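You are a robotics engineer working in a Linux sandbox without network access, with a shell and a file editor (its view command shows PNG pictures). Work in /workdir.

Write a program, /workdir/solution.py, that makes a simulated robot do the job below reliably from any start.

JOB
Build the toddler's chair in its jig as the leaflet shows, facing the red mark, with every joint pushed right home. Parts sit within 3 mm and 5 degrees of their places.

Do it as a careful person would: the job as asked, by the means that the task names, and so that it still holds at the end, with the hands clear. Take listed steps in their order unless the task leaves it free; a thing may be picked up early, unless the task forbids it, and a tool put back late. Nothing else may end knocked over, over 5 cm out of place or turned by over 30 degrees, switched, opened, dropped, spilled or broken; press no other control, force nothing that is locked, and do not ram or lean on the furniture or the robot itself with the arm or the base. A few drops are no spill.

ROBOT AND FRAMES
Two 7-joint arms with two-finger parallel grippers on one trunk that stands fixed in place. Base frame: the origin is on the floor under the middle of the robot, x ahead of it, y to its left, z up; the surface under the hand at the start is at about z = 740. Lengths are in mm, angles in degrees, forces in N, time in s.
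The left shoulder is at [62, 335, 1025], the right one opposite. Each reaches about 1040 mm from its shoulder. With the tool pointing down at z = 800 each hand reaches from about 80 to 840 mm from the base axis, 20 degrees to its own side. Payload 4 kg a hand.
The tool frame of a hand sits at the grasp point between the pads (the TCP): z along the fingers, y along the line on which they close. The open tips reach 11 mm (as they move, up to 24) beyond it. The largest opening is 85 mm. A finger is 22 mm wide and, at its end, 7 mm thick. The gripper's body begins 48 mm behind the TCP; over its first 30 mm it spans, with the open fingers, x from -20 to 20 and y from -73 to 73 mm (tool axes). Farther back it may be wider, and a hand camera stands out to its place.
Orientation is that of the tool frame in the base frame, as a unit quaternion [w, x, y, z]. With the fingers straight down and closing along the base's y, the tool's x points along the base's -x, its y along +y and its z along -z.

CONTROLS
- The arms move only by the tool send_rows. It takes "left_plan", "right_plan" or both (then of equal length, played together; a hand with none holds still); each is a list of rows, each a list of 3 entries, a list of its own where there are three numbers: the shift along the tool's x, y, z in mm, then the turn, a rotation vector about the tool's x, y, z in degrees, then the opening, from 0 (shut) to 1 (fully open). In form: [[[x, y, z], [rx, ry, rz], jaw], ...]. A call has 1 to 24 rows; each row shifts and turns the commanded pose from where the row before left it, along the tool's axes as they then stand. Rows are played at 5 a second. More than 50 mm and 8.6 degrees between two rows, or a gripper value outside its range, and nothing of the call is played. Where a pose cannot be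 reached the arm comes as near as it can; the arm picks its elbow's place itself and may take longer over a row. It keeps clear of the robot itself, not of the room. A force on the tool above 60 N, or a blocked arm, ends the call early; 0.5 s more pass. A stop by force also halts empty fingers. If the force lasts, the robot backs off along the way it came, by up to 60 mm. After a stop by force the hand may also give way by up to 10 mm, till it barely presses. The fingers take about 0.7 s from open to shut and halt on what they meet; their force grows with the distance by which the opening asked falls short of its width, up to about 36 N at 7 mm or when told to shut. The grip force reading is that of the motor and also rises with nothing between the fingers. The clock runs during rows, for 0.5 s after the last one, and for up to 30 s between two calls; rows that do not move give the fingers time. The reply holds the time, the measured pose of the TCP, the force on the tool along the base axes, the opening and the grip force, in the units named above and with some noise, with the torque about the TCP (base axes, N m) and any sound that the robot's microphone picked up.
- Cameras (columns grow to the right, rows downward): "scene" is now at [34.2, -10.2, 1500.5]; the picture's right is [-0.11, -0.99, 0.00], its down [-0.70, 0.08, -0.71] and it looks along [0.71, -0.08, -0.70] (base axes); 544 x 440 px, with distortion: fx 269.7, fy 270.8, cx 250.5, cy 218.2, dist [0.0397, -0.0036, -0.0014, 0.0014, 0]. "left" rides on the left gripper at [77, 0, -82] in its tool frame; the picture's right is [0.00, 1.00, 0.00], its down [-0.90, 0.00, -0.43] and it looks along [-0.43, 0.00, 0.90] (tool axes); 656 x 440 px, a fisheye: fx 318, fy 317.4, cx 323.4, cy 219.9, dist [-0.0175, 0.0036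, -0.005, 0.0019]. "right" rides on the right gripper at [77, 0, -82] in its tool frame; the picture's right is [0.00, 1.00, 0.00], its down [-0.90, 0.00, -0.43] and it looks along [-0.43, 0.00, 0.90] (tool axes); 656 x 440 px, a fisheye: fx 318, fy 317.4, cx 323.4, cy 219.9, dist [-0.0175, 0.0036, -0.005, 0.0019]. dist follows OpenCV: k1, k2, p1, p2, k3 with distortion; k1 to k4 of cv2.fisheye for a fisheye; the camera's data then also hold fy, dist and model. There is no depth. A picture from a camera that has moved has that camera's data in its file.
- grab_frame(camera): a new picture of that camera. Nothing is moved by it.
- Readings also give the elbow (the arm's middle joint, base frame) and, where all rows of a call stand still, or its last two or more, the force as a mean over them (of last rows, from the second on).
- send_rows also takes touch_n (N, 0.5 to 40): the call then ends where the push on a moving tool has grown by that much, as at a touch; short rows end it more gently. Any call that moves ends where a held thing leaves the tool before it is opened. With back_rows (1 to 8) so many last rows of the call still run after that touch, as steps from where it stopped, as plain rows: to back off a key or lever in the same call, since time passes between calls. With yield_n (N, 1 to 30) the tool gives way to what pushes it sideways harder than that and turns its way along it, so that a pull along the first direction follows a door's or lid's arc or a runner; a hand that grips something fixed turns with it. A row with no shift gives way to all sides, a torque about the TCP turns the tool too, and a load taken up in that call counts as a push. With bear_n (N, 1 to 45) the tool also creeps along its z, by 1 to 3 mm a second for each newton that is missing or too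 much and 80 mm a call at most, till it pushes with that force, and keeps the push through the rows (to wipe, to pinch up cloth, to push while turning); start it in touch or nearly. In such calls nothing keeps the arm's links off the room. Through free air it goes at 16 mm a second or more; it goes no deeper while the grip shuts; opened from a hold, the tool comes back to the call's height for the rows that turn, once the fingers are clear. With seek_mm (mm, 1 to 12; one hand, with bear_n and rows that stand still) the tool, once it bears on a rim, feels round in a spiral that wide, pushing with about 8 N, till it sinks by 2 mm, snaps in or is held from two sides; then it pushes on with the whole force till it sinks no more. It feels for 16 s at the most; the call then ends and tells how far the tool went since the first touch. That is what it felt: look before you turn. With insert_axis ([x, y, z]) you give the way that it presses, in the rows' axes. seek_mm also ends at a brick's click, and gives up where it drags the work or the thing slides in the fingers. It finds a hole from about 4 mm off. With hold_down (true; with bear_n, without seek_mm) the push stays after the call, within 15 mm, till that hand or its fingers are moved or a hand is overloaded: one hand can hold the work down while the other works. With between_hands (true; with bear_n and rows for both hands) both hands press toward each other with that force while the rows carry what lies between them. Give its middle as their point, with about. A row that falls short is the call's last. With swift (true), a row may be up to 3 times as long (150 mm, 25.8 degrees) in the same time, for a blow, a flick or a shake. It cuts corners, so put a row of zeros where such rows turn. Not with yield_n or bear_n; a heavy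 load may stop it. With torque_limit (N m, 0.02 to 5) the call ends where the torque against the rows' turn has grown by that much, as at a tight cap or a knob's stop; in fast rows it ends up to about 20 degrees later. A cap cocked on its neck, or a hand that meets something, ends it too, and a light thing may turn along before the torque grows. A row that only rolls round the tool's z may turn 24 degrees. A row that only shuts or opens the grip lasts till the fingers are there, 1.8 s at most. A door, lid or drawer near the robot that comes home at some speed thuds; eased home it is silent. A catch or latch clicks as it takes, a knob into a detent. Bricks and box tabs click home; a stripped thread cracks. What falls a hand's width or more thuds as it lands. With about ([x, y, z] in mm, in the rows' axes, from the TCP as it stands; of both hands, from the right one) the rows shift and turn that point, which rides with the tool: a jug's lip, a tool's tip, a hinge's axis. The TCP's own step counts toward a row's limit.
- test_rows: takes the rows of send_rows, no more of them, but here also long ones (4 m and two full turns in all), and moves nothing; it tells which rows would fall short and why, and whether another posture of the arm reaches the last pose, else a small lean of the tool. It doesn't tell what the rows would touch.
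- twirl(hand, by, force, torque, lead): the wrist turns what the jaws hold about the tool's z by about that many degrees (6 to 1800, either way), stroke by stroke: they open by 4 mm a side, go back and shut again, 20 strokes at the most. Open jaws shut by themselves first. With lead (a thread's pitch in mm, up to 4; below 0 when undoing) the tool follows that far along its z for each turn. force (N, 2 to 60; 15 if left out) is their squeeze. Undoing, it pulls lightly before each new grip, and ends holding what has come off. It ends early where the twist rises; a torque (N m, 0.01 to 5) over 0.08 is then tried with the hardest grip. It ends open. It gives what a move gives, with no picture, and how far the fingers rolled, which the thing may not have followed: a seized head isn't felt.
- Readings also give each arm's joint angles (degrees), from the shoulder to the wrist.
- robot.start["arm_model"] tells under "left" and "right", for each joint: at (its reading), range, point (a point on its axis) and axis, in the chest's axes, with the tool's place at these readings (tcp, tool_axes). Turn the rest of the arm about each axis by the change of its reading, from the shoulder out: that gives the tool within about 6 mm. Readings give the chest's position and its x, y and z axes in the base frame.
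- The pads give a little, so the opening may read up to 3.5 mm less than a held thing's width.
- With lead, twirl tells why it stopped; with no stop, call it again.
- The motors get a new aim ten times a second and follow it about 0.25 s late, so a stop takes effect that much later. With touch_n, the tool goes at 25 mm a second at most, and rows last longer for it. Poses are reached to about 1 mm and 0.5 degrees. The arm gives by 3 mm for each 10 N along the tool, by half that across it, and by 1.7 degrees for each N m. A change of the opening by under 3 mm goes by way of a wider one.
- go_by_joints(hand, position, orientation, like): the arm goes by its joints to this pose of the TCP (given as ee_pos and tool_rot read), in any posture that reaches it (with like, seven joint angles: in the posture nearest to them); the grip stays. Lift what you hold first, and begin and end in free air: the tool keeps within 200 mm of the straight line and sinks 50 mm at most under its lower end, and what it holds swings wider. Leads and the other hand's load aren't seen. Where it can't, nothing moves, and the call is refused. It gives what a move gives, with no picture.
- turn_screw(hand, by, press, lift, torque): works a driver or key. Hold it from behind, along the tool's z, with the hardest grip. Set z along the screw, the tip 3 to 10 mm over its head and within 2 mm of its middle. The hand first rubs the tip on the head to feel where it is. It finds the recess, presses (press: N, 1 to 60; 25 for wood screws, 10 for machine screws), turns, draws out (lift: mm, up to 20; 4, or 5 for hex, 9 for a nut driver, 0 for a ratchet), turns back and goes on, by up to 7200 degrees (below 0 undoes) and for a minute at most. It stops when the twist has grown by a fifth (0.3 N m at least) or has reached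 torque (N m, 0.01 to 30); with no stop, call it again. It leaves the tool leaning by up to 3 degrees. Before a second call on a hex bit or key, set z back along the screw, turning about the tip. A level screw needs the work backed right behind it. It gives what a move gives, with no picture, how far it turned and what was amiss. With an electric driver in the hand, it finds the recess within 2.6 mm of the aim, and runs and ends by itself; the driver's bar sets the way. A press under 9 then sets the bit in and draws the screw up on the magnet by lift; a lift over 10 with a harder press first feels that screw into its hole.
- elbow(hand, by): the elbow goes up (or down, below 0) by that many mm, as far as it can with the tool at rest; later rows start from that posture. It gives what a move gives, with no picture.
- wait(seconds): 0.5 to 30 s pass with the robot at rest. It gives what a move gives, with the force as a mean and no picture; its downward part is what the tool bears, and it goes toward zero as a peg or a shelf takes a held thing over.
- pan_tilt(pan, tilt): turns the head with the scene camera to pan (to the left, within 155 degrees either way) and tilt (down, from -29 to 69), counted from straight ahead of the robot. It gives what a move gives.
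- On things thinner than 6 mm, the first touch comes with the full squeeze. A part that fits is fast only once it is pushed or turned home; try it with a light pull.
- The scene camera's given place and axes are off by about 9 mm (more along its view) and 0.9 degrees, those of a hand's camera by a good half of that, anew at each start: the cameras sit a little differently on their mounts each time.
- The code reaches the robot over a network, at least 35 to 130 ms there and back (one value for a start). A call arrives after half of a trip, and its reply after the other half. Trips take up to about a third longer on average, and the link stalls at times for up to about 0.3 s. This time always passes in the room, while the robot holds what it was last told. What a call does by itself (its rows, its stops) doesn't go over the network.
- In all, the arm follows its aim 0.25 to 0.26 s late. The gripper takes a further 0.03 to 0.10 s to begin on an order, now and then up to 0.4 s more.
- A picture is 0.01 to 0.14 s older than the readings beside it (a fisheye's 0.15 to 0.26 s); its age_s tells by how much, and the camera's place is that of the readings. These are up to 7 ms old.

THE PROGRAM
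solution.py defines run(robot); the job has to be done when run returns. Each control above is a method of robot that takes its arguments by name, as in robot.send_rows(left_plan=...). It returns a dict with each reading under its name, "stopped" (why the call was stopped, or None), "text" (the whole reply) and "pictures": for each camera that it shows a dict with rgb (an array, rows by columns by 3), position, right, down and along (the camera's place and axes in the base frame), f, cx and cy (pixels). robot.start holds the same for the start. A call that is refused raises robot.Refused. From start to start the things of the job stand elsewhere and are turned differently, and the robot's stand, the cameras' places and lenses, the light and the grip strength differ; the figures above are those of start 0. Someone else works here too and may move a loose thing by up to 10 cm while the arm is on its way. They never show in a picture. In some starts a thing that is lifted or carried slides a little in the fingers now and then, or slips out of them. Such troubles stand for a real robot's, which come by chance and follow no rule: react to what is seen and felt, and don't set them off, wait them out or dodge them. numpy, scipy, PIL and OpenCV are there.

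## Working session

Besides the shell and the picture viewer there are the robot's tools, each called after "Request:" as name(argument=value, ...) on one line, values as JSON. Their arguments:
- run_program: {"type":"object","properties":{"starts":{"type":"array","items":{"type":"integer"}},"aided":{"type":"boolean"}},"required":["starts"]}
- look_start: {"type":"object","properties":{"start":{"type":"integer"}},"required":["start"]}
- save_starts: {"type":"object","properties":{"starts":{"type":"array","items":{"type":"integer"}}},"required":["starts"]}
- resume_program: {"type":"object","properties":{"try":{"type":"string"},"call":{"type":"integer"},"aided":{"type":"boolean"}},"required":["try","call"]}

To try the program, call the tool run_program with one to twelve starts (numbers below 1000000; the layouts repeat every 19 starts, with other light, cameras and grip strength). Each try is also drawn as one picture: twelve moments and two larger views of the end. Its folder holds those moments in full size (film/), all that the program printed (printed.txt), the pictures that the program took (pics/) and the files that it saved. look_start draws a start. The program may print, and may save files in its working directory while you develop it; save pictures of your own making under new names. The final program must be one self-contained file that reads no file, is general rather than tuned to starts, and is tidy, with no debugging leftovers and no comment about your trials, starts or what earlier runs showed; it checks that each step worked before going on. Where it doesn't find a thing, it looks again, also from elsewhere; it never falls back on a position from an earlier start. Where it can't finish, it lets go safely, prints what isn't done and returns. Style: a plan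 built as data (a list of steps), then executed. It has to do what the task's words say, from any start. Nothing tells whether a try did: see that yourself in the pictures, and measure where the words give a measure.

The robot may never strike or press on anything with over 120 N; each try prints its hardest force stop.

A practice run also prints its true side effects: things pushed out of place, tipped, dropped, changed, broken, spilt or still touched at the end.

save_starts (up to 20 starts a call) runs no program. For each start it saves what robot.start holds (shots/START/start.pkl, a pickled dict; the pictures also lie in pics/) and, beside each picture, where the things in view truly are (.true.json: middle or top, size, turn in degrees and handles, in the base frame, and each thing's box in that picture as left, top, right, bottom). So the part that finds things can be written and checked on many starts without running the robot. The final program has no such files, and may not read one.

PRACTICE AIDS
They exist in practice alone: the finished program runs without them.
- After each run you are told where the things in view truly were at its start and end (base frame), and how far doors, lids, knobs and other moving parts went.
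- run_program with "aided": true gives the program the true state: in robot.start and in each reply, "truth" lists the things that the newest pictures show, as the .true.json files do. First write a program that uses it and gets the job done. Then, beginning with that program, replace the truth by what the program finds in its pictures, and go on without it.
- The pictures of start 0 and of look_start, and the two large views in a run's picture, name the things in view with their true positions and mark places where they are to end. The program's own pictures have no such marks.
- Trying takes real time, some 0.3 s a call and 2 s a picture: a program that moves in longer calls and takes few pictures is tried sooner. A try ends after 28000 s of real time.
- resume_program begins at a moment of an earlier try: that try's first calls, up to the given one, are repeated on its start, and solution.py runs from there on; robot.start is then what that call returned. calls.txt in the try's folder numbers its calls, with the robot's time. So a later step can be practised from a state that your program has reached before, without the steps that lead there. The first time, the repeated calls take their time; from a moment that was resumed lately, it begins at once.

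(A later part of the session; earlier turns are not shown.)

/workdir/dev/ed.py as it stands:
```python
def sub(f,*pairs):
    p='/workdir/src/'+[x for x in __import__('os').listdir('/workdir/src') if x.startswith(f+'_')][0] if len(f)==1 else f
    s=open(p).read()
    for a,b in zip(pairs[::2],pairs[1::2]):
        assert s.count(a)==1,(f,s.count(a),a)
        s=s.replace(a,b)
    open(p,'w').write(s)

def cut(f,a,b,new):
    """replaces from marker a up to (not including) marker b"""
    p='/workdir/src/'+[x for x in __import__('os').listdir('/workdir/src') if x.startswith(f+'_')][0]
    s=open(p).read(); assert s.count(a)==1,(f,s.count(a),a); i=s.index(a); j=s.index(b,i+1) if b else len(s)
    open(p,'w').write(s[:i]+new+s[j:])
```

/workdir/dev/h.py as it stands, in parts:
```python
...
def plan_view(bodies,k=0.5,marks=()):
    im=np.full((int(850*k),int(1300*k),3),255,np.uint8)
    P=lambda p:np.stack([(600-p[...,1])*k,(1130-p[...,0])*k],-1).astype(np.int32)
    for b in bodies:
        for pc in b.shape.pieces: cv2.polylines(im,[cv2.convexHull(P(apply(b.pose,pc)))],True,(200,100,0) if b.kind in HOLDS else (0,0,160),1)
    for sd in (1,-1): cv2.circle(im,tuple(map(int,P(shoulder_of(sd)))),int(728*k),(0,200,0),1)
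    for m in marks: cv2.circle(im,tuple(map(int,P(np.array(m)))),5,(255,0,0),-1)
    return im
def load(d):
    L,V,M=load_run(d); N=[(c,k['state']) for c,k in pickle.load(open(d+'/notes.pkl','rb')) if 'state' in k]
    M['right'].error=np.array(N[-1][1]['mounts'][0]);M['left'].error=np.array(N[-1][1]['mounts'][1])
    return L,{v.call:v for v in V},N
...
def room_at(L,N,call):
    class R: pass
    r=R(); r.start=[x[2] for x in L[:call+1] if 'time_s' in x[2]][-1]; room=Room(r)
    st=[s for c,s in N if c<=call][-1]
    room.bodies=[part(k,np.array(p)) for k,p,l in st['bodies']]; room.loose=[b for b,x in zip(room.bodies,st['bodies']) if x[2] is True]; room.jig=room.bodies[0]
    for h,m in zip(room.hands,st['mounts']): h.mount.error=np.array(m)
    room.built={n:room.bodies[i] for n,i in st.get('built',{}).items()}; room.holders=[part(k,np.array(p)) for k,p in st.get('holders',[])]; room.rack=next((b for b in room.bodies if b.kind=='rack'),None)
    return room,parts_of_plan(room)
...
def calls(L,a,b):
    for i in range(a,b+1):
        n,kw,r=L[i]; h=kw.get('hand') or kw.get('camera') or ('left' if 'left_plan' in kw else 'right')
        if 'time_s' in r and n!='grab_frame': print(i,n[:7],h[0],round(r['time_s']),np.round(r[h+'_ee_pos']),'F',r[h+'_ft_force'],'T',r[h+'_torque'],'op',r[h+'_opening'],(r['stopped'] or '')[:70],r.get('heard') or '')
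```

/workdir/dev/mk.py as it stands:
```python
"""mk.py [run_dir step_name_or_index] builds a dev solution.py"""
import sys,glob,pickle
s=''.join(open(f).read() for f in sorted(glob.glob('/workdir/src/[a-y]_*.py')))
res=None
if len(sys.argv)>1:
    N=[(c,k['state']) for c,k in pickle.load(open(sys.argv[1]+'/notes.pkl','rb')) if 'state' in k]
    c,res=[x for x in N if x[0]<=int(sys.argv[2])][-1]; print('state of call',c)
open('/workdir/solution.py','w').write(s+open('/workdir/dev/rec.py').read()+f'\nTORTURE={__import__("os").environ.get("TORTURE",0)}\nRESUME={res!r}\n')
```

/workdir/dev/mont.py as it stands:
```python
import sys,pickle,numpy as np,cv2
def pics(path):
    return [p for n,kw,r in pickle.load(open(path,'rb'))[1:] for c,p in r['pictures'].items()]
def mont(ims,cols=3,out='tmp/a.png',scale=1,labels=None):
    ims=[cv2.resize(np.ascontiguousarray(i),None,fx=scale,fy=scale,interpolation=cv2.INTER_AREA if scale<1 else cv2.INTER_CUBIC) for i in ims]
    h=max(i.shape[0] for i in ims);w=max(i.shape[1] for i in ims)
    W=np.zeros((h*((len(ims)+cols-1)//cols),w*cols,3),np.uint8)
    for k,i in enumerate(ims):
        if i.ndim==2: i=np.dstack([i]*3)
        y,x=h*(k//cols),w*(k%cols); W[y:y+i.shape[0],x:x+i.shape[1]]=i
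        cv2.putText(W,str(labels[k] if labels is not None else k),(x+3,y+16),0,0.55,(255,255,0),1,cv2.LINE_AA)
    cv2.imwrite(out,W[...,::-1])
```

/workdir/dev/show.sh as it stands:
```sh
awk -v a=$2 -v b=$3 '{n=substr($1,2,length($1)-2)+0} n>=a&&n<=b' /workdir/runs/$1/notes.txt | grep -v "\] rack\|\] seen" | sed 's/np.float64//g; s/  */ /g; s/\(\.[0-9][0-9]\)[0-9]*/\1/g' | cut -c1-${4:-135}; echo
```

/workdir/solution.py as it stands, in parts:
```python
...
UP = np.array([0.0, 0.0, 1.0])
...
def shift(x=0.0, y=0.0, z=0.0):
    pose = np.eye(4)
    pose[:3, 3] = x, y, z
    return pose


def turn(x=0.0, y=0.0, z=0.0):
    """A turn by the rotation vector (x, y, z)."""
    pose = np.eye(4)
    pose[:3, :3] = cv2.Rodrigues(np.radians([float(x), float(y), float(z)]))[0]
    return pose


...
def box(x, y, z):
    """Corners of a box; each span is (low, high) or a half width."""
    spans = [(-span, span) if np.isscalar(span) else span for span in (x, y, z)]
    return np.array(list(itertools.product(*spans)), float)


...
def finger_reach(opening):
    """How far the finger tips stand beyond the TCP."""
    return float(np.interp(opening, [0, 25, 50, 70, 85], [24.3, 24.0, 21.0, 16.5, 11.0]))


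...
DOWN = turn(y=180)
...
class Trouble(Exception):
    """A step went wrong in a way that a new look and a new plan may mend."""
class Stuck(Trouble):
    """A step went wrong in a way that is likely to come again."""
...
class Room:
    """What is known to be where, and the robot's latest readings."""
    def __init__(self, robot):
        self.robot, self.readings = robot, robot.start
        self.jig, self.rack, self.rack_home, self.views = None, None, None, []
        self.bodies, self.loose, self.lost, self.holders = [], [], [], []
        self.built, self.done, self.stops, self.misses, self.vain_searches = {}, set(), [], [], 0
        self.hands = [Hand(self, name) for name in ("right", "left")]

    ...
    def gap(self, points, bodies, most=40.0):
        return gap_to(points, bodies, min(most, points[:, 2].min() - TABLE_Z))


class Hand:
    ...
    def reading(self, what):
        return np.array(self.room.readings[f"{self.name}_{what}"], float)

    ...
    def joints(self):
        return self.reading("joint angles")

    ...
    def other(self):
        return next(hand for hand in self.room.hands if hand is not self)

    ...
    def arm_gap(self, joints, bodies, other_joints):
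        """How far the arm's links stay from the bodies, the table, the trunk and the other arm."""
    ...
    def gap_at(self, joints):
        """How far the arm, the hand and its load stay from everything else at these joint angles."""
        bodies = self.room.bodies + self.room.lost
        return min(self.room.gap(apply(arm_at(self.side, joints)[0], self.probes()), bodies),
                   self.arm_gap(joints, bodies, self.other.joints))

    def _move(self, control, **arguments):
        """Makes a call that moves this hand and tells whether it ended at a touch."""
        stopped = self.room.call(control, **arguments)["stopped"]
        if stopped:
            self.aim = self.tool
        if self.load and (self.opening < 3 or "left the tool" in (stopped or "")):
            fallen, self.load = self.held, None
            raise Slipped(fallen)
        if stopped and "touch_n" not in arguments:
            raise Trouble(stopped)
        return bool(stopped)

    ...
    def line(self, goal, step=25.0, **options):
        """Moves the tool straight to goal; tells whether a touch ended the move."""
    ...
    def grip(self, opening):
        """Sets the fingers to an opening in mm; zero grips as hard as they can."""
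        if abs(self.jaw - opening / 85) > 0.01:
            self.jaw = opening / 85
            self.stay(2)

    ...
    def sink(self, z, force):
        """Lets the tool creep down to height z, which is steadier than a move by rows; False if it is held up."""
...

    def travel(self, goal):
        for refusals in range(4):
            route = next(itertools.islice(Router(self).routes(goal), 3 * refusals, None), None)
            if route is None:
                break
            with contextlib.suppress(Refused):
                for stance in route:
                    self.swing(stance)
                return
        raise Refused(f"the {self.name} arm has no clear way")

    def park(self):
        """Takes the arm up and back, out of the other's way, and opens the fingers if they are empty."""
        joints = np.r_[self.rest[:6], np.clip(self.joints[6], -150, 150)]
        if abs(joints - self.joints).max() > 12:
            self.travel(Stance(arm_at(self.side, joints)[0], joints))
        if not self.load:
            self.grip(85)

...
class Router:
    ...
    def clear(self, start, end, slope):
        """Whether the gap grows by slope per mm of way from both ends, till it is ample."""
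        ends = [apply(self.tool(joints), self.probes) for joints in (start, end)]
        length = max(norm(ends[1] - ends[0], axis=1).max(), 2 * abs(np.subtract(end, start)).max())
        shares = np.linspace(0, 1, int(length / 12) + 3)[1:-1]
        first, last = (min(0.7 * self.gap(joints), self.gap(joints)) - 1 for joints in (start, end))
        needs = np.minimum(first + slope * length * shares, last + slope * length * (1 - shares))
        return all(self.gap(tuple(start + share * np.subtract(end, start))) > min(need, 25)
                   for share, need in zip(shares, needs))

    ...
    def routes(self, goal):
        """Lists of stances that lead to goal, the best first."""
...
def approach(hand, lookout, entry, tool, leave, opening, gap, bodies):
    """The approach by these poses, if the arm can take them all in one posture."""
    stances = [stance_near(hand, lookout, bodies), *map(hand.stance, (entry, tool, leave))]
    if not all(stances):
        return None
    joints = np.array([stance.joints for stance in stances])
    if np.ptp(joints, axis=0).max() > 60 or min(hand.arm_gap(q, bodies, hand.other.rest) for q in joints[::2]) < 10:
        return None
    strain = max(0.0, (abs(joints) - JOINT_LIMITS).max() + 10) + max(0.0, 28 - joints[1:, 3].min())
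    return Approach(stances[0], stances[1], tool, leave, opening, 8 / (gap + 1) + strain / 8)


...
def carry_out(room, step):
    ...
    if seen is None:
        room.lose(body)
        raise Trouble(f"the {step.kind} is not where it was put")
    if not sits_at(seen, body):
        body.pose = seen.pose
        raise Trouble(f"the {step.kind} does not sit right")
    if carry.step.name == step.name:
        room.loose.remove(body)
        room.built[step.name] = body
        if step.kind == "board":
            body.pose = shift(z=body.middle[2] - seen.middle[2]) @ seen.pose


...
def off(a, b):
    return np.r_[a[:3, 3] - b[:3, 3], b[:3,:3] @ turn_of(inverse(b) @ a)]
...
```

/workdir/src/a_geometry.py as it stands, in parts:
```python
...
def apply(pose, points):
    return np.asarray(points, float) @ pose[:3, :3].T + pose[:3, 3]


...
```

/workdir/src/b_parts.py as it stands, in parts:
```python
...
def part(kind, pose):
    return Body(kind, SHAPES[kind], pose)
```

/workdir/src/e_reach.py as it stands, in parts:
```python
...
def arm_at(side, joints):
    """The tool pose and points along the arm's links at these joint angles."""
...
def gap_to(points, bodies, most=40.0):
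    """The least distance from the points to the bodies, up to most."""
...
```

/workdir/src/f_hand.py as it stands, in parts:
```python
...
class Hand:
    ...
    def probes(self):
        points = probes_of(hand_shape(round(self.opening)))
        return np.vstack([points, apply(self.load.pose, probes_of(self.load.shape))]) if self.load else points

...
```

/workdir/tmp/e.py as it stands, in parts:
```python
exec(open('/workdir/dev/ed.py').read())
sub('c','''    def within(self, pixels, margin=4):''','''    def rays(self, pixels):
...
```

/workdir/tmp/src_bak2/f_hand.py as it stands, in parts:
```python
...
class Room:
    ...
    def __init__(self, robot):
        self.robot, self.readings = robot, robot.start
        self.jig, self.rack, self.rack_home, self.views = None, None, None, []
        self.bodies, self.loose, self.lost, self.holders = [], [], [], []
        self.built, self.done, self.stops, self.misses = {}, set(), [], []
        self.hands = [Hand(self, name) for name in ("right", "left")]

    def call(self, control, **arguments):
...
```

Request:
run_program(starts=[40,41,42,43,44,45], aided=true)

```text
start 40: the program ran to its end; ended at 1787 s after 908 calls; force stops 0; side effects: none; picture: runs/029_start40/film.png
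truly, at the start (base frame, mm): slotted leg middle [359.0, -153.0, 805.0], turned -138.0 degrees; slotted leg middle [431.0, -200.0, 805.0], turned 171.0 degrees; slotted leg middle [472.0, -286.0, 805.0], turned -11.0 degrees; slotted leg middle [386.0, -332.0, 805.0], turned -98.0 degrees; plain rail middle [793.0, -119.0, 757.0], turned 172.0 degrees; plain rail middle [534.0, -275.0, 757.0], turned -94.0 degrees; pinned rail middle [584.0, -255.0, 765.0], turned -93.0 degrees; pinned rail middle [651.0, -283.0, 765.0], turned -83.0 degrees; seat board middle [390.0, 318.0, 748.0], turned -94.0 degrees; seat board middle [500.0, 286.0, 748.0], turned -91.0 degrees; seat board middle [596.0, 328.0, 748.0], turned -90.0 degrees; seat board middle [682.0, 314.0, 748.0], turned -91.0 degrees; square peg middle [485.0, -419.0, 793.0], turned -90.0 degrees; square peg middle [540.0, -419.0, 793.0], turned -90.0 degrees; grooved post middle [615.0, -419.0, 844.0], turned -90.0 degrees; grooved post middle [680.0, -418.0, 844.0], turned 90.0 degrees
truly, at the end (base frame, mm): slotted leg middle [625.0, 100.0, 823.0], turned -180.0 degrees; slotted leg middle [625.0, -90.0, 823.0], turned 90.0 degrees; slotted leg middle [435.0, -90.0, 823.0], turned 0.0 degrees; slotted leg middle [435.0, 100.0, 823.0], turned -90.0 degrees; plain rail middle [435.0, 5.0, 871.0], turned -90.0 degrees; pinned rail middle [530.0, -90.0, 879.0], turned 0.0 degrees; pinned rail middle [530.0, 100.0, 879.0], turned -180.0 degrees; seat board middle [498.0, 5.0, 896.0], turned -90.0 degrees; seat board middle [561.0, 5.0, 896.0], turned -90.0 degrees; seat board middle [625.0, 5.0, 896.0], turned -90.0 degrees; seat board middle [435.0, 5.0, 896.0], turned -90.0 degrees; square peg middle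 [435.0, 100.0, 881.0], turned 0.0 degrees; square peg middle [435.0, -90.0, 881.0], turned 90.0 degrees; grooved post middle [625.0, 100.0, 956.0], turned -90.0 degrees; grooved post middle [625.0, -90.0, 956.0], turned 90.0 degrees; ladder slat middle [624.0, 4.0, 941.0], turned -90.0 degrees
[206] TROUBLE left rail: the pinned rail slipped out of the fingers 
[229] TROUBLE left rail: the pinned rail slipped out of the fingers 
[230] TROUBLE left rail: stopped (right hand): the held thing left the tool; the commanded pose is now the measured one 
[256] TROUBLE left rail: the pinned rail slipped out of the fingers 
[308] TROUBLE right rail: the pinned rail slipped out of the fingers 
[333] TROUBLE right rail: the pinned rail slipped out of the fingers 
[387] TROUBLE rear middle board: the board slipped out of the fingers 
[541] TROUBLE right peg: the peg slipped out of the fingers 
[616] TROUBLE right post: the post slipped out of the fingers 
[644] TROUBLE right post: the parts do not lie as they were last seen 
[691] TROUBLE right post: the post slipped out of the fingers 
[720] TROUBLE lowest slat: the slat slipped out of the fingers 
[821] TROUBLE highest slat: the slat slipped out of the fingers 
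The chair is built.

start 41: the program ran to its end; ended at 1822 s after 794 calls; force stops 0; side effects: tc post1 on the floor; picture: runs/029_start41/film.png
truly, at the start (base frame, mm): slotted leg middle [454.0, -16.0, 805.0], turned -77.0 degrees; slotted leg middle [493.0, -186.0, 805.0], turned -53.0 degrees; slotted leg middle [739.0, -332.0, 805.0], turned 33.0 degrees; slotted leg middle [474.0, -286.0, 805.0], turned 132.0 degrees; plain rail middle [585.0, -267.0, 757.0], turned -109.0 degrees; plain rail middle [487.0, -414.0, 757.0], turned -83.0 degrees; pinned rail middle [669.0, -269.0, 765.0], turned 101.0 degrees; pinned rail middle [692.0, -531.0, 765.0], turned -1.0 degrees; seat board middle [479.0, 312.0, 748.0], turned -89.0 degrees; seat board middle [575.0, 316.0, 748.0], turned -94.0 degrees; seat board middle [679.0, 365.0, 748.0], turned 101.0 degrees; seat board middle [785.0, 374.0, 748.0], turned 91.0 degrees; square peg middle [595.0, -430.0, 793.0], turned -90.0 degrees; square peg middle [650.0, -430.0, 793.0], turned -90.0 degrees; grooved post middle [725.0, -430.0, 844.0], turned -90.0 degrees; grooved post middle [790.0, -430.0, 844.0], turned 90.0 degrees
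truly, at the end (base frame, mm): slotted leg middle [725.0, 100.0, 823.0], turned -180.0 degrees; slotted leg middle [535.0, 100.0, 823.0], turned -90.0 degrees; slotted leg middle [725.0, -90.0, 823.0], turned 90.0 degrees; slotted leg middle [535.0, -90.0, 823.0], turned 0.0 degrees; plain rail middle [535.0, 5.0, 871.0], turned -90.0 degrees; pinned rail middle [630.0, 100.0, 879.0], turned 180.0 degrees; pinned rail middle [630.0, -90.0, 879.0], turned 0.0 degrees; seat board middle [725.0, 5.0, 896.0], turned -90.0 degrees; seat board middle [599.0, 5.0, 896.0], turned -90.0 degrees; seat board middle [662.0, 5.0, 896.0], turned 90.0 degrees; seat board middle [536.0, 5.0, 896.0], turned 90.0 degrees; square peg middle [535.0, 100.0, 881.0], turned 0.0 degrees; square peg middle [536.0, -90.0, 881.0], turned 0.0 degrees; grooved post middle [46.0, -520.0, 14.0], turned 130.0 degrees; grooved post middle [790.0, -430.0, 844.0], turned 90.0 degrees; ladder slat middle [822.0, -229.0, 767.0], turned -80.0 degrees
[130] TROUBLE front right leg: the leg slipped out of the fingers 
[201] TROUBLE back rail: the plain rail slipped out of the fingers 
[436] TROUBLE left peg: the peg slipped out of the fingers 
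[514] TROUBLE left post: the post slipped out of the fingers 
[542] TROUBLE left post: the post slipped out of the fingers thud
[593] TROUBLE left post: a post is nowhere to be seen 
[643] TROUBLE left post: a post is nowhere to be seen 
[693] TROUBLE left post: a post is nowhere to be seen 
[743] TROUBLE left post: a post is nowhere to be seen 
[793] TROUBLE left post: a post is nowhere to be seen 
Not done: left post, right post, lowest slat, middle slat, highest slat, top rail, putting the rack back, looking the chair over.

start 42: the program ran to its end; ended at 2617 s after 1167 calls; force stops 0; side effects: tc board4 was dropped, not set down; tc board1 was dropped, not set down; tc leg3 was dropped, not set down; picture: runs/029_start42/film.png
truly, at the start (base frame, mm): slotted leg middle [472.0, -213.0, 805.0], turned -150.0 degrees; slotted leg middle [442.0, -323.0, 805.0], turned -137.0 degrees; slotted leg middle [658.0, -539.0, 805.0], turned -168.0 degrees; slotted leg middle [455.0, -491.0, 805.0], turned 134.0 degrees; plain rail middle [376.0, -263.0, 757.0], turned 80.0 degrees; plain rail middle [564.0, -292.0, 757.0], turned 98.0 degrees; pinned rail middle [735.0, 13.0, 765.0], turned 111.0 degrees; pinned rail middle [654.0, -278.0, 765.0], turned -95.0 degrees; seat board middle [384.0, 297.0, 748.0], turned -91.0 degrees; seat board middle [467.0, 308.0, 748.0], turned -90.0 degrees; seat board middle [580.0, 352.0, 748.0], turned 85.0 degrees; seat board middle [676.0, 336.0, 748.0], turned -92.0 degrees; square peg middle [539.0, -451.0, 793.0], turned -87.0 degrees; square peg middle [594.0, -448.0, 793.0], turned -87.0 degrees; grooved post middle [669.0, -444.0, 844.0], turned -87.0 degrees; grooved post middle [734.0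, -441.0, 844.0], turned 93.0 degrees
truly, at the end (base frame, mm): slotted leg middle [625.0, -90.0, 823.0], turned 90.0 degrees; slotted leg middle [435.0, -90.0, 823.0], turned 0.0 degrees; slotted leg middle [435.0, 100.0, 823.0], turned -90.0 degrees; slotted leg middle [625.0, 100.0, 823.0], turned -180.0 degrees; plain rail middle [435.0, 5.0, 871.0], turned 90.0 degrees; pinned rail middle [530.0, -90.0, 879.0], turned -180.0 degrees; pinned rail middle [530.0, 100.0, 879.0], turned 0.0 degrees; seat board middle [625.0, 5.0, 896.0], turned 90.0 degrees; seat board middle [499.0, 6.0, 896.0], turned -90.0 degrees; seat board middle [562.0, 5.0, 896.0], turned 90.0 degrees; seat board middle [435.0, 5.0, 896.0], turned -90.0 degrees; square peg middle [435.0, -90.0, 881.0], turned 180.0 degrees; square peg middle [435.0, 100.0, 881.0], turned -2.0 degrees; grooved post middle [625.0, 100.0, 956.0], turned -90.0 degrees; grooved post middle [625.0, -90.0, 956.0], turned 90.0 degrees; ladder slat middle [625.0, 5.0, 941.0], turned -90.0 degrees
[84] TROUBLE back right leg: the leg slipped out of the fingers 
[144] TROUBLE back right leg: the leg slipped out of the fingers 
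[181] TROUBLE back right leg: the leg has slid too far in the fingers 
[234] TROUBLE front left leg: the leg slipped out of the fingers 
[331] TROUBLE front right leg: the leg slipped out of the fingers 
[515] TROUBLE front middle board: the board slipped out of the fingers 
[568] TROUBLE back board: the board slipped out of the fingers 
[600] TROUBLE back board: the board slipped out of the fingers 
[626] TROUBLE back board: the board slipped out of the fingers 
[674] TROUBLE front board: the board slipped out of the fingers 
[731] TROUBLE left peg: the peg slipped out of the fingers 
[899] TROUBLE middle slat: the parts do not lie as they were last seen 
[928] TROUBLE middle slat: the slat slipped out of the fingers 
[989] TROUBLE middle slat: the parts do not lie as they were last seen 
[1038] TROUBLE highest slat: the slat slipped out of the fingers 
[1095] TROUBLE highest slat: no hand can bring a slat to its place 
[1115] TROUBLE highest slat: no hand can bring a slat to its place 
[1132] TROUBLE highest slat: no hand can bring a slat to its place 
[1148] TROUBLE highest slat: no hand can bring a slat to its place 
[1165] TROUBLE highest slat: no hand can bring a slat to its place 
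Not done: highest slat, top rail, putting the rack back, looking the chair over.

start 43: the program ran to its end; ended at 1497 s after 716 calls; force stops 0; side effects: none; picture: runs/029_start43/film.png
truly, at the start (base frame, mm): slotted leg middle [407.0, -149.0, 805.0], turned 77.0 degrees; slotted leg middle [620.0, -438.0, 805.0], turned -13.0 degrees; slotted leg middle [434.0, -424.0, 805.0], turned -176.0 degrees; slotted leg middle [412.0, -249.0, 805.0], turned -107.0 degrees; plain rail middle [468.0, -195.0, 757.0], turned -89.0 degrees; plain rail middle [542.0, -167.0, 757.0], turned -81.0 degrees; pinned rail middle [622.0, -139.0, 765.0], turned 83.0 degrees; pinned rail middle [745.0, 197.0, 765.0], turned 68.0 degrees; seat board middle [382.0, 388.0, 748.0], turned -92.0 degrees; seat board middle [460.0, 391.0, 748.0], turned -90.0 degrees; seat board middle [566.0, 428.0, 748.0], turned -83.0 degrees; seat board middle [680.0, 437.0, 748.0], turned -91.0 degrees; square peg middle [507.0, -334.0, 793.0], turned -93.0 degrees; square peg middle [562.0, -337.0, 793.0], turned -93.0 degrees; grooved post middle [637.0, -340.0, 844.0], turned -93.0 degrees; grooved post middle [702.0, -343.0, 844.0], turned 87.0 degrees
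truly, at the end (base frame, mm): slotted leg middle [625.0, 200.0, 823.0], turned 180.0 degrees; slotted leg middle [435.0, 10.0, 823.0], turned 0.0 degrees; slotted leg middle [625.0, 10.0, 823.0], turned 90.0 degrees; slotted leg middle [435.0, 200.0, 823.0], turned -90.0 degrees; plain rail middle [435.0, 105.0, 871.0], turned -90.0 degrees; pinned rail middle [530.0, 10.0, 879.0], turned 180.0 degrees; pinned rail middle [530.0, 200.0, 879.0], turned 0.0 degrees; seat board middle [435.0, 106.0, 896.0], turned -90.0 degrees; seat board middle [625.0, 105.0, 896.0], turned -90.0 degrees; seat board middle [562.0, 105.0, 896.0], turned -90.0 degrees; seat board middle [499.0, 105.0, 896.0], turned -90.0 degrees; square peg middle [435.0, 200.0, 881.0], turned -90.0 degrees; square peg middle [435.0, 10.0, 881.0], turned 2.0 degrees; grooved post middle [625.0, 200.0, 956.0], turned -90.0 degrees; grooved post middle [625.0, 10.0, 956.0], turned 90.0 degrees; ladder slat middle [625.0, 106.0, 941.0], turned -90.0 degrees
[280] TROUBLE front middle board: the fingers met something on their way to the board 
[359] TROUBLE front board: the board slipped out of the fingers 
[427] TROUBLE front board: the board slipped out of the fingers 
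[596] TROUBLE middle slat: the parts do not lie as they were last seen 
The chair is built.

start 44: the program ran to its end; ended at 3055 s after 1296 calls; force stops 38, the hardest at 80 N; side effects: tc rail2 was dropped, not set down; tc crest was dropped, not set down; picture: runs/029_start44/film.png
truly, at the start (base frame, mm): slotted leg middle [410.0, -168.0, 805.0], turned -150.0 degrees; slotted leg middle [679.0, -263.0, 805.0], turned 159.0 degrees; slotted leg middle [749.0, -539.0, 805.0], turned -23.0 degrees; slotted leg middle [437.0, -285.0, 805.0], turned -114.0 degrees; plain rail middle [507.0, -290.0, 757.0], turned -88.0 degrees; plain rail middle [615.0, -303.0, 757.0], turned -97.0 degrees; pinned rail middle [774.0, 7.0, 765.0], turned 88.0 degrees; pinned rail middle [971.0, -329.0, 765.0], turned 44.0 degrees; seat board middle [459.0, 308.0, 748.0], turned -95.0 degrees; seat board middle [554.0, 255.0, 748.0], turned -89.0 degrees; seat board middle [638.0, 256.0, 748.0], turned -89.0 degrees; seat board middle [725.0, 236.0, 748.0], turned -90.0 degrees; square peg middle [480.0, -504.0, 793.0], turned -77.0 degrees; square peg middle [534.0, -492.0, 793.0], turned -77.0 degrees; grooved post middle [607.0, -474.0, 844.0], turned -77.0 degrees; grooved post middle [670.0, -460.0, 844.0], turned 103.0 degrees
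truly, at the end (base frame, mm): slotted leg middle [675.0, -140.0, 823.0], turned 90.0 degrees; slotted leg middle [675.0, 50.0, 823.0], turned -180.0 degrees; slotted leg middle [485.0, -140.0, 823.0], turned 0.0 degrees; slotted leg middle [485.0, 50.0, 823.0], turned -90.0 degrees; plain rail middle [674.0, -45.0, 871.0], turned -90.0 degrees; plain rail middle [485.0, -45.0, 871.0], turned -90.0 degrees; pinned rail middle [579.0, 50.0, 879.0], turned 0.0 degrees; pinned rail middle [579.0, -140.0, 879.0], turned 0.0 degrees; seat board middle [675.0, -45.0, 896.0], turned -90.0 degrees; seat board middle [548.0, -45.0, 896.0], turned -90.0 degrees; seat board middle [611.0, -45.0, 896.0], turned -90.0 degrees; seat board middle [485.0, -45.0, 896.0], turned -90.0 degrees; square peg middle [485.0, 50.0, 881.0], turned -90.0 degrees; square peg middle [485.0, -140.0, 881.0], turned 0.0 degrees; grooved post middle [674.0, -140.0, 956.0], turned 90.0 degrees; grooved post middle [674.0, 50.0, 956.0], turned -90.0 degrees
 the force on the tool passed its limit at 80 N (the readings are from after the stop); the commanded pose is now the measured one 
[1183] TROUBLE top rail: stopped (left hand): the force on the tool passed its limit at 80 N (the readings are from after the stop); the commanded pose is now the measured one 
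[1192] TROUBLE top rail: stopped (left hand): the force on the tool passed its limit at 79 N (the readings are from after the stop); the commanded pose is now the measured one 
[1201] TROUBLE top rail: stopped (left hand): the force on the tool passed its limit at 71 N (the readings are from after the stop); the commanded pose is now the measured one 
[1210] TROUBLE top rail: stopped (left hand): the force on the tool passed its limit at 78 N (the readings are from after the stop); the commanded pose is now the measured one 
[1219] TROUBLE top rail: stopped (left hand): the force on the tool passed its limit at 79 N (the readings are from after the stop); the commanded pose is now the measured one 
[1228] TROUBLE top rail: stopped (left hand): the force on the tool passed its limit at 70 N (the readings are from after the stop); the commanded pose is now the measured one 
[1237] TROUBLE top rail: stopped (left hand): the force on the tool passed its limit at 77 N (the readings are from after the stop); the commanded pose is now the measured one 
[1246] TROUBLE top rail: stopped (left hand): the force on the tool passed its limit at 78 N (the readings are from after the stop); the commanded pose is now the measured one 
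[1255] TROUBLE top rail: stopped (left hand): the force on the tool passed its limit at 71 N (the readings are from after the stop); the commanded pose is now the measured one 
[1264] TROUBLE top rail: stopped (left hand): the force on the tool passed its limit at 78 N (the readings are from after the stop); the commanded pose is now the measured one 
[1273] TROUBLE top rail: stopped (left hand): the force on the tool passed its limit at 70 N (the readings are from after the stop); the commanded pose is now the measured one 
[1282] TROUBLE top rail: stopped (left hand): the force on the tool passed its limit at 79 N (the readings are from after the stop); the commanded pose is now the measured one 
[1291] TROUBLE top rail: stopped (left hand): the force on the tool passed its limit at 71 N (the readings are from after the stop); the commanded pose is now the measured one 
Not done: top rail, putting the rack back, looking the chair over.

start 45: the program ran to its end; ended at 2334 s after 1087 calls; force stops 0; side effects: none; picture: runs/029_start45/film.png
truly, at the start (base frame, mm): slotted leg middle [398.0, -139.0, 805.0], turned -29.0 degrees; slotted leg middle [361.0, 27.0, 805.0], turned -44.0 degrees; slotted leg middle [401.0, -226.0, 805.0], turned 28.0 degrees; slotted leg middle [459.0, -432.0, 805.0], turned -56.0 degrees; plain rail middle [459.0, -173.0, 757.0], turned -87.0 degrees; plain rail middle [572.0, -178.0, 757.0], turned -94.0 degrees; pinned rail middle [616.0, -185.0, 765.0], turned 86.0 degrees; pinned rail middle [851.0, -88.0, 765.0], turned -88.0 degrees; seat board middle [390.0, 403.0, 748.0], turned -92.0 degrees; seat board middle [507.0, 469.0, 748.0], turned -89.0 degrees; seat board middle [584.0, 395.0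, 748.0], turned -89.0 degrees; seat board middle [669.0, 384.0, 748.0], turned -90.0 degrees; square peg middle [495.0, -330.0, 793.0], turned -90.0 degrees; square peg middle [550.0, -330.0, 793.0], turned -90.0 degrees; grooved post middle [625.0, -330.0, 844.0], turned -90.0 degrees; grooved post middle [690.0, -330.0, 844.0], turned 90.0 degrees
truly, at the end (base frame, mm): slotted leg middle [625.0, 10.0, 823.0], turned 90.0 degrees; slotted leg middle [625.0, 200.0, 823.0], turned -180.0 degrees; slotted leg middle [435.0, 200.0, 823.0], turned -90.0 degrees; slotted leg middle [435.0, 10.0, 823.0], turned 0.0 degrees; plain rail middle [435.0, 105.0, 871.0], turned -90.0 degrees; pinned rail middle [530.0, 200.0, 879.0], turned 0.0 degrees; pinned rail middle [530.0, 10.0, 879.0], turned 0.0 degrees; seat board middle [499.0, 105.0, 896.0], turned -90.0 degrees; seat board middle [625.0, 104.0, 896.0], turned -90.0 degrees; seat board middle [435.0, 105.0, 896.0], turned -90.0 degrees; seat board middle [561.0, 105.0, 896.0], turned -90.0 degrees; square peg middle [435.0, 200.0, 881.0], turned 0.0 degrees; square peg middle [435.0, 10.0, 881.0], turned 0.0 degrees; grooved post middle [625.0, 10.0, 956.0], turned 90.0 degrees; grooved post middle [625.0, 200.0, 956.0], turned -90.0 degrees; ladder slat middle [625.0, 105.0, 1019.0], turned -90.0 degrees
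[165] TROUBLE front right leg: the leg slipped out of the fingers 
[272] TROUBLE left rail: the pinned rail slipped out of the fingers 
[435] TROUBLE front board: the board slipped out of the fingers 
[548] TROUBLE right peg: the peg slipped out of the fingers thud
[549] TROUBLE right peg: stopped (right hand): the held thing left the tool; the commanded pose is now the measured one 
[574] TROUBLE right peg: the peg slipped out of the fingers 
[632] TROUBLE left post: the post slipped out of the fingers 
[689] TROUBLE right post: the post has slid too far in the fingers 
[716] TROUBLE right post: the parts do not lie as they were last seen 
[792] TROUBLE right post: the post is not where it was put 
[850] TROUBLE right post: the post slipped out of the fingers 
[935] TROUBLE lowest slat: the slat slipped out of the fingers 
The chair is built.
```

```bash
cd /workdir; export OMP_NUM_THREADS=1; grep -c "slipped out" runs/029*/notes.txt; grep -n "TROUBLE\|let fall" runs/029_start44/notes.txt | cut -c1-130 | head -24 | tail -12; sh dev/show.sh 029_start41 500 545 150
```

```text
runs/029_start40/notes.txt:11
runs/029_start41/notes.txt:5
runs/029_start42/notes.txt:12
runs/029_start43/notes.txt:2
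runs/029_start44/notes.txt:7
runs/029_start45/notes.txt:8
154:[792] let fall slat [ 671.2 -302.3  967.5]
155:[792] TROUBLE lowest slat: the slat slipped out of the fingers 
172:[852] TROUBLE middle slat: the parts do not lie as they were last seen 
190:[935] let fall top rail [771.6 255.8 917.2]
191:[935] TROUBLE top rail: the top rail slipped out of the fingers 
197:[958] TROUBLE top rail: stopped (left hand): the force on the tool passed its limit at 68 N (the readings are from after the s
200:[967] TROUBLE top rail: stopped (left hand): the force on the tool passed its limit at 72 N (the readings are from after the s
203:[976] TROUBLE top rail: stopped (left hand): the force on the tool passed its limit at 71 N (the readings are from after the s
206:[985] TROUBLE top rail: stopped (left hand): the force on the tool passed its limit at 77 N (the readings are from after the s
209:[994] TROUBLE top rail: stopped (left hand): the force on the tool passed its limit at 71 N (the readings are from after the s
212:[1003] TROUBLE top rail: stopped (left hand): the force on the tool passed its limit at 80 N (the readings are from after the 
215:[1012] TROUBLE top rail: stopped (left hand): the force on the tool passed its limit at 70 N (the readings are from after the 
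[505] DOUBT post 0 1
[514] let fall post [ 727.1 -431.5 1030. ]
[514] TROUBLE left post: the post slipped out of the fingers 
[514] == search post [ 727.1 -431.5 890.5]
[528] FOUND post [ 724.9 -333. 777.3] [ -2.2 98.5 -113.2] lean 107 [0.79, 911.16] true [ 0.1 -0. -0.3] tilt 107
[528] == left post [ 724.9 -333. 777.3] r s24/82 r0,0 g3 e0
[542] let fall post [ 573.8 -182.5 1011.4]
[542] TROUBLE left post: the post slipped out of the fingers thud
[542] == search post [ 573.8 -182.5 900.4]
```

```bash
cd /workdir; export OMP_NUM_THREADS=1; sh dev/show.sh 029_start44 935 967 150;  sh dev/show.sh 029_start42 1038 1116 150; cat > dev/t35.py <<'E'
exec(open('dev/h.py').read())
L,V,N=load('runs/029_start44'); calls(L,952,960)
room,_=room_at(L,N,958)
ims=[V[c].rgb for c in V if 936<=c<=958]; ims=[ims[0],plan_view(room.bodies)]
L,V,N=load('runs/029_start42'); room,_=room_at(L,N,1095); 
ims+=[V[c].rgb for c in V if 1096<=c<=1115][:1]+[plan_view(room.bodies+[part(k,np.array(p)) for k,p in [s for c,s in N if c<=1095][-1]['lost']])]
mont(ims,2)
E
python dev/t35.py
```

```text
[935] let fall top rail [771.6 255.8 917.2]
[935] TROUBLE top rail: the top rail slipped out of the fingers 
[935] == search top rail [771.6 255.8 767.5]
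[949] FOUND top rail [814.7 257.9 752. ] [ 43.1 2.1 -15.5] lean 90 [0.7, 777.73] 
[949] == shove [814.7 257.9 752. ] l s55/55 r0,0 g0.0 e97
[958] TROUBLE top rail: stopped (left hand): the force on the tool passed its limit at 68 N (the readings are from after the stop); the commanded pose
[958] == shove [814.7 257.5 752. ] l s55/55 r0,0 g0.0 e97
[967] TROUBLE top rail: stopped (left hand): the force on the tool passed its limit at 72 N (the readings are from after the stop); the commanded pose
[967] == shove [814.8 257.4 752. ] l s55/55 r0,0 g0.0 e97

[1038] let fall slat [724.3 5.1 814.3]
[1038] TROUBLE highest slat: the slat slipped out of the fingers 
[1038] == search slat [724.3 5.1 747.4]
[1095] FOUND slat [691.1 11. 744. ] [-33.2 6. -3.4] lean 90 [0.82, 866.35] 
[1095] TROUBLE highest slat: no hand can bring a slat to its place 
[1095] == search slat [691.1 11. 744. ]
[1115] FOUND slat [691. 11.8 744. ] [-0. 0.7 -0. ] lean 90 [0.82, 159.98] 
[1115] TROUBLE highest slat: no hand can bring a slat to its place 
[1115] == search slat [691. 11.8 744. ]

952 go_by_j l 2009 [805.  84. 916.] F [1.3, -0.2, 0.2] T [0.01, -0.01, -0.04] op 85.2  
953 wait r 2010 [ 300. -330. 1102.] F [0.2, -0.2, -0.2] T [-0.03, 0.03, 0.04] op 85.0  
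955 send_ro l 2013 [805.  83. 915.] F [0.0, -0.7, -0.4] T [0.0, 0.01, 0.01] op 14.0  
956 go_by_j l 2016 [ 805.   83. 1095.] F [-0.5, 0.4, -0.5] T [0.0, 0.01, -0.01] op 14.0  
957 go_by_j l 2021 [ 726.   35. 1132.] F [0.5, -0.5, 0.5] T [-0.01, -0.02, -0.01] op 14.0  
958 go_by_j l 2022 [ 788.   46. 1048.] F [-1.2, 0.0, 2.9] T [0.08, 0.11, 0.0] op 16.3 stopped (left hand): the force on the tool passed its limit at 68 N (t 
959 go_by_j l 2034 [ 804.   83. 1053.] F [-0.3, -0.7, 0.7] T [-0.01, 0.01, 0.03] op 16.3  
960 go_by_j l 2036 [805.  83. 915.] F [-0.6, 0.0, 0.1] T [0.03, -0.01, -0.01] op 16.3  
```

View /workdir/tmp/a.png

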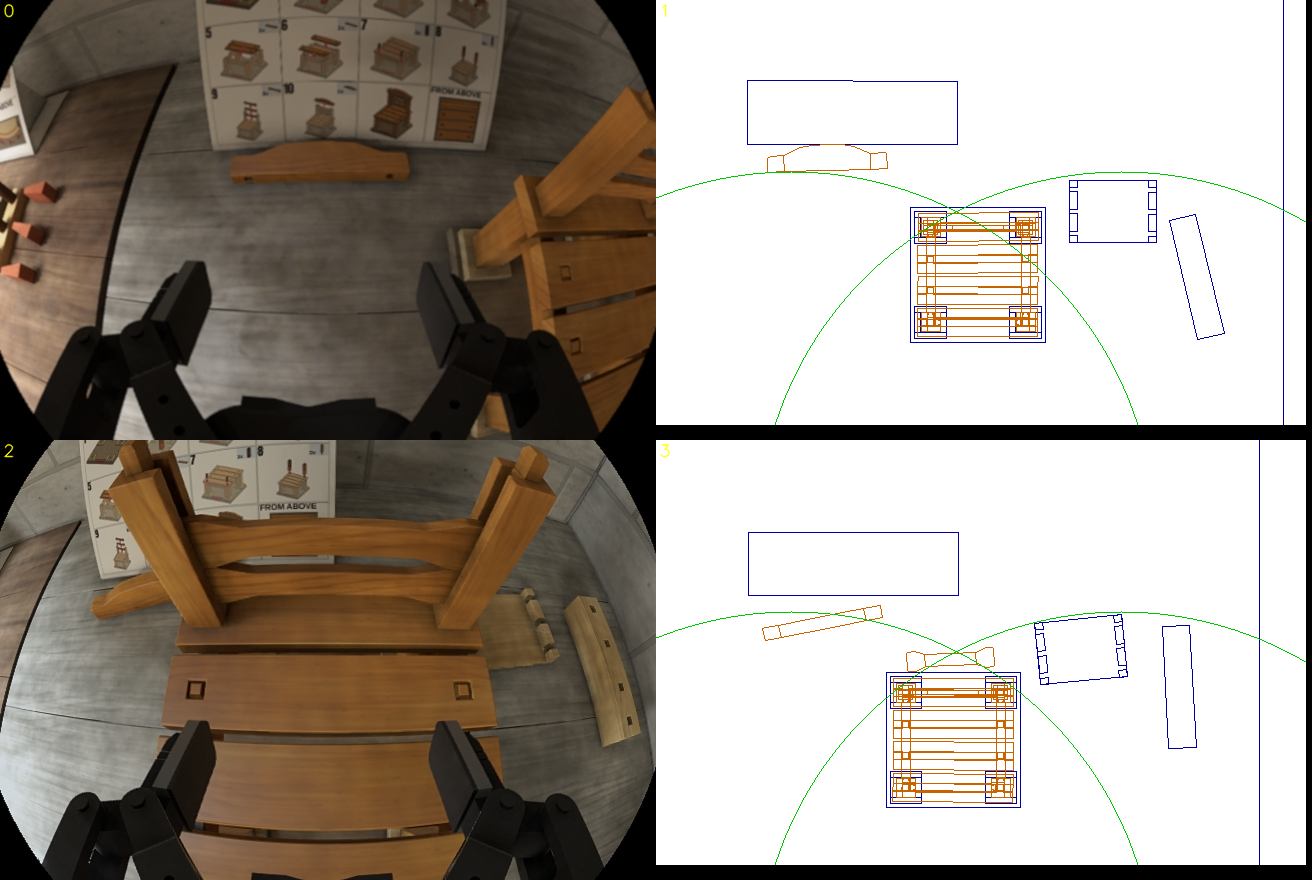

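```bash
cd /workdir; export OMP_NUM_THREADS=1; grep -v '^$' src/e_reach.py | head -48; cat > dev/t35.py <<'E'
exec(open('dev/h.py').read())
L,V,N=load('runs/029_start44')
room,_=room_at(L,N,958); h=room.hands[1]
a=np.array(L[957][2]['left_joint angles']); m=np.array(L[958][2]['left_joint angles']); b=np.array(L[958][1]['like'])
print(a,m,b,(m-a)/(b-a),L[958][1]['position'],sep='\n')
for s in np.linspace(0,1,9).tolist()+[None]:
    q=m if s is None else a+s*(b-a); T,links=arm_at(1,q)
    print(s,T[:3,3],[(x.kind,round(g)) for x in room.bodies if (g:=gap_to(apply(T,h.probes()),[x]))<40],[(x.kind,round(g)) for x in room.bodies if (g:=gap_to(links,[x],120))<100])
E
python dev/t35.py
```

```text
# ---------------------------------------------------------------------------- reach and room
SIDE = {"left": 1, "right": -1}
UPPER_ARM, FOREARM, WRIST_TO_TCP = 420.8, 314.3, 309.5
JOINT_LIMITS = np.array([165, 120, 165, 140, 168, 113, 166])
TRUNK_RADIUS = 175.0
DOWN = turn(y=180)
def shoulder_of(side):
    return np.array([60.0, 330.0 * side, 1024.8])
def joints_for(side, tool, swivel=0.0):
    """Joint angles for a tool pose with the elbow swung out by swivel; None if out of range."""
    wrist = tool[:3, 3] - WRIST_TO_TCP * tool[:3, 2] - shoulder_of(side)
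    span = norm(wrist)
    if not 280 < span < UPPER_ARM + FOREARM - 4:
        return None
    ahead = wrist / span
    above = unit(UP - ahead * ahead[2])
    outward = side * unit(np.array([-ahead[1], ahead[0], 0.0]))
    along = (UPPER_ARM ** 2 + span ** 2 - FOREARM ** 2) / (2 * span)
    swung = above * np.cos(np.radians(swivel)) + outward * np.sin(np.radians(swivel))
    elbow = ahead * along + swung * np.sqrt(UPPER_ARM ** 2 - along ** 2)
    angles, axes = [], np.eye(3)
    for link in (elbow, wrist - elbow, tool[:3, 2]):
        x, y, z = link @ axes
        bend = -1 if not angles and x < 0 else 1
        angles += [np.degrees(np.arctan2(bend * y, bend * x)), bend * np.degrees(np.arctan2(np.hypot(x, y), z))]
        axes = axes @ (turn(z=angles[-2]) @ turn(y=angles[-1]))[:3, :3]
    x, y, _ = -tool[:3, 0] @ axes
    joints = np.array(angles + [np.degrees(np.arctan2(y, x))]) * [-side, 1, side, 1, side, 1, side]
    return joints if (abs(joints) < JOINT_LIMITS).all() and joints[5] > 14 else None
def arm_at(side, joints):
    """The tool pose and points along the arm's links at these joint angles."""
    q = joints * np.array([-side, 1, side, 1, side, 1, side])
    pose, points = shift(*shoulder_of(side)), []
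    for i, (length, bare) in enumerate(((UPPER_ARM, 1), (FOREARM, 1), (WRIST_TO_TCP, 0.4))):
        pose = pose @ turn(z=q[2 * i]) @ turn(y=q[2 * i + 1])
        points.append(apply(pose, np.outer(np.linspace(0, bare * length, 8), UP)))
        pose = pose @ shift(z=length)
    return pose @ turn(z=q[6] + 180), np.vstack(points)
@functools.cache
def hand_shape(opening):
    """Fingers, housing and cameras in the tool frame."""
    ring = [(41 * np.cos(a), 41 * np.sin(a)) for a in np.radians(np.arange(22.5, 360, 45))]
    housing = [prism(ring, -210, -95), box((-58, -30), 18, (-126, -80)),
               box((62, 96), 18, (-120, -80)), box((30, 70), 8, (-128, -100)),
               box((35, 78), 47, (-178, -126))]
    return Shape(finger_pieces(opening) + housing, 8)
@functools.cache
def probes_of(shape):
[   9.1   31.5    0.9   97.3 -119.1   45.5  141.7]
[   9.    41.1    0.9   86.1 -108.9   36.7  127.9]
[   8.62   63.44    0.     81.61 -119.83   29.45  142.64]
[  0.21   0.3   -0.     0.71 -13.94   0.55 -14.62]
[804.3830819493412, 83.59135750427141, 777.8522190767014]
0.0 [ 725.66   36.66 1132.84] [] []
0.125 [ 744.98   40.33 1092.27] [('post', 24), ('slat', 39)] []
0.25 [ 761.77   44.63 1050.26] [('post', -2), ('slat', 38), ('slat', 7)] []
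0.375 [ 775.93   49.55 1006.98] [('post', -9), ('slat', 12), ('slat', 5)] []
0.5 [787.37  55.11 962.6 ] [('board', 35), ('post', -3), ('slat', 16), ('slat', 12), ('slat', 13)] []
0.625 [796.    61.3  917.31] [('leg', 29), ('plain rail', 34), ('board', 18), ('post', 5), ('slat', 19), ('slat', 21), ('slat', 35)] [('board', 98), ('board', 99), ('board', 99)]
0.75 [801.75  68.12 871.29] [('leg', 5), ('plain rail', 23), ('pinned rail', 36), ('board', -2), ('post', 12), ('slat', 29), ('slat', 37), ('slat', 37)] [('leg', 72), ('board', 100)]
0.875 [804.56  75.55 824.74] [('leaflet', 39), ('leg', 7), ('plain rail', 27), ('pinned rail', 40), ('board', 13), ('post', 25)] [('leg', 35)]
1.0 [804.38  83.59 777.85] [('jig', 22), ('leaflet', 19), ('leg', 12), ('plain rail', 37), ('board', 18), ('post', 31), ('top rail', 12)] [('leg', 27)]
None [ 787.48   46.49 1047.8 ] [('post', 6), ('slat', 16)] []
```

```bash
cd /workdir; export OMP_NUM_THREADS=1; python - <<'E'
exec(open('dev/ed.py').read())
sub('h','for q in joints[::2]) < 10','for q in joints) < 10')
sub('f','''        bodies = self.room.bodies + self.room.lost
        return min(self.room.gap(apply(arm_at(self.side, joints)[0], self.probes()), bodies),
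                   self.arm_gap(joints, bodies, self.other.joints))''','''        room, points = self.room, apply(arm_at(self.side, joints)[0], self.probes())
        return min(room.gap(points, room.bodies), max(gap_to(points, room.lost), 3),
                   self.arm_gap(joints, room.bodies, self.other.joints))''',
'''        needs = np.minimum(first + slope * length * shares, last + slope * length * (1 - shares))
''','''        needs = np.minimum(first + slope * length * shares, last + slope * length * (1 - shares))
        needs = np.maximum(needs, np.minimum(length * (0.5 - abs(shares - 0.5)) - 50, 2))
''',
'''            raise Trouble(stopped)
        return bool''','''            self.room.bumps += 1
            raise Stuck(stopped)
        return bool''','''routes(goal), 3 * refusals, None), None)
            if route is None:
                break
            with contextlib.suppress(Refused):
                for stance in route:''','''routes(goal), 3 * (refusals + self.room.bumps) + 1))
            if not routes:
                break
            with contextlib.suppress(Refused):
                for stance in routes[-1]:''','route = next(itertools.islice(Router','routes = list(itertools.islice(Router',
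'''    def travel(self, goal):
''','''    def travel(self, goal):
        """Goes to a stance; after a refusal or a bump, by another way than the shortest."""
''',
'''        self.built, self.done, self.stops, self.misses, self.vain_searches = {}, set(), [], [], 0
''','''        self.built, self.done, self.stops, self.misses = {}, set(), [], []
        self.vain_searches = self.bumps = 0
''')
sub('j','''        room.built[step.name] = body
        if step.kind == "board":''','''        room.built[step.name], room.bumps = body, 0
        if step.kind == "board":''')
E
python dev/mk.py; cat >> solution.py <<'E'

def _run(robot):
    room=Room(robot); hand=room.hands[1]
    def truth():
        return [(t['centre'],t['yaw']) for t in robot.grab_frame(camera='scene')['truth'] if 'board' in t['name']]
    T=sorted(truth()); print(T)
    for (c,yaw),slant,heading,force,d in zip(T[1:],(0,45,45),(0,180,180),(6,6,3),((0,60,0),(0,60,0),(-30,0,0))):
        tool=turn(y=-slant)@turn(z=heading)@DOWN
        tips=apply(tool,box(11,7,(finger_reach(0),)*2)); low=tips[tips[:,2]<tips[:,2].min()+2].mean(0)
        tool=shift(*np.array(c)+8*UP-low)@tool
        hand.grip(0); hand.travel(hand.stance(shift(z=150)@tool)); hand.travel(hand.stance(shift(z=12)@tool))
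        hand.sink(tool[2,3]-10,force); a=hand.tool
        hand.line(shift(*d)@hand.aim,5,bear_n=force,insert_axis=(-a[2,:3]).tolist())
        print(off(a,tool),off(hand.tool,a),hand.reading('ft_force'))
        hand.line(shift(z=150)@hand.aim)
    hand.park()
    print(sorted(truth()))
E
```

```text
(no output)
```

Request:
run_program(starts=[0], aided=true)

```text
start 0: the program ran to its end; ended at 105 s after 29 calls; force stops 0; side effects: none; picture: runs/030_start0/film.png
truly, at the start (base frame, mm): slotted leg middle [433.0, -223.0, 805.0], turned -44.0 degrees; slotted leg middle [459.0, -314.0, 805.0], turned 180.0 degrees; slotted leg middle [461.0, -416.0, 805.0], turned -139.0 degrees; slotted leg middle [581.0, -570.0, 805.0], turned -89.0 degrees; plain rail middle [520.0, -289.0, 757.0], turned 91.0 degrees; plain rail middle [575.0, -325.0, 757.0], turned -93.0 degrees; pinned rail middle [856.0, -79.0, 765.0], turned 13.0 degrees; pinned rail middle [634.0, -318.0, 765.0], turned -100.0 degrees; seat board middle [454.0, 283.0, 748.0], turned -87.0 degrees; seat board middle [539.0, 269.0, 748.0], turned -90.0 degrees; seat board middle [623.0, 260.0, 748.0], turned -88.0 degrees; seat board middle [728.0, 226.0, 748.0], turned -90.0 degrees; square peg middle [595.0, -482.0, 793.0], turned -83.0 degrees; square peg middle [650.0, -476.0, 793.0], turned -83.0 degrees; grooved post middle [724.0, -466.0, 844.0], turned -83.0 degrees; grooved post middle [788.0, -458.0, 844.0], turned 97.0 degrees
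truly, at the end (base frame, mm): slotted leg middle [433.0, -223.0, 805.0], turned -44.0 degrees; slotted leg middle [459.0, -314.0, 805.0], turned 180.0 degrees; slotted leg middle [461.0, -416.0, 805.0], turned -139.0 degrees; slotted leg middle [581.0, -570.0, 805.0], turned -89.0 degrees; plain rail middle [520.0, -289.0, 757.0], turned 91.0 degrees; plain rail middle [575.0, -325.0, 757.0], turned -93.0 degrees; pinned rail middle [856.0, -79.0, 765.0], turned 13.0 degrees; pinned rail middle [634.0, -318.0, 765.0], turned -100.0 degrees; seat board middle [454.0, 283.0, 748.0], turned -87.0 degrees; seat board middle [540.0, 327.0, 748.0], turned -89.0 degrees; seat board middle [624.0, 315.0, 748.0], turned -86.0 degrees; seat board middle [710.0, 225.0, 748.0], turned -94.0 degrees; square peg middle [595.0, -482.0, 793.0], turned -83.0 degrees; square peg middle [650.0, -476.0, 793.0], turned -83.0 degrees; grooved post middle [724.0, -466.0, 844.0], turned -83.0 degrees; grooved post middle [788.0, -458.0, 844.0], turned 97.0 degrees
[([454.0, 283.0, 748.0], -87.0), ([539.0, 269.0, 748.0], -90.0), ([623.0, 260.0, 748.0], -88.0), ([728.0, 226.0, 748.0], -90.0)]
[-0.5 -0.2 -0.6 -0.1 -0.1 -0.3] [ 1.5 60.9  0.  -0.  -0.2  0.1] [0.6 1.3 7.6]
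[ 0.4  0.3 -0.4 -0.1  0.2  0.1] [ 0.7 57.1  0.  -0.1 -0.4 -0. ] [-0.5 -3.3  7.5]
[ 0.  -0.1 -0.4  0.1  0.1  0.3] [-28.2  -0.2  -0.3   0.   -0.3  -0.1] [ 1.1 -0.2  3. ]
[([454.0, 283.0, 748.0], -87.0), ([540.0, 327.0, 748.0], -89.0), ([624.0, 315.0, 748.0], -86.0), ([710.0, 225.0, 748.0], -94.0)]
```

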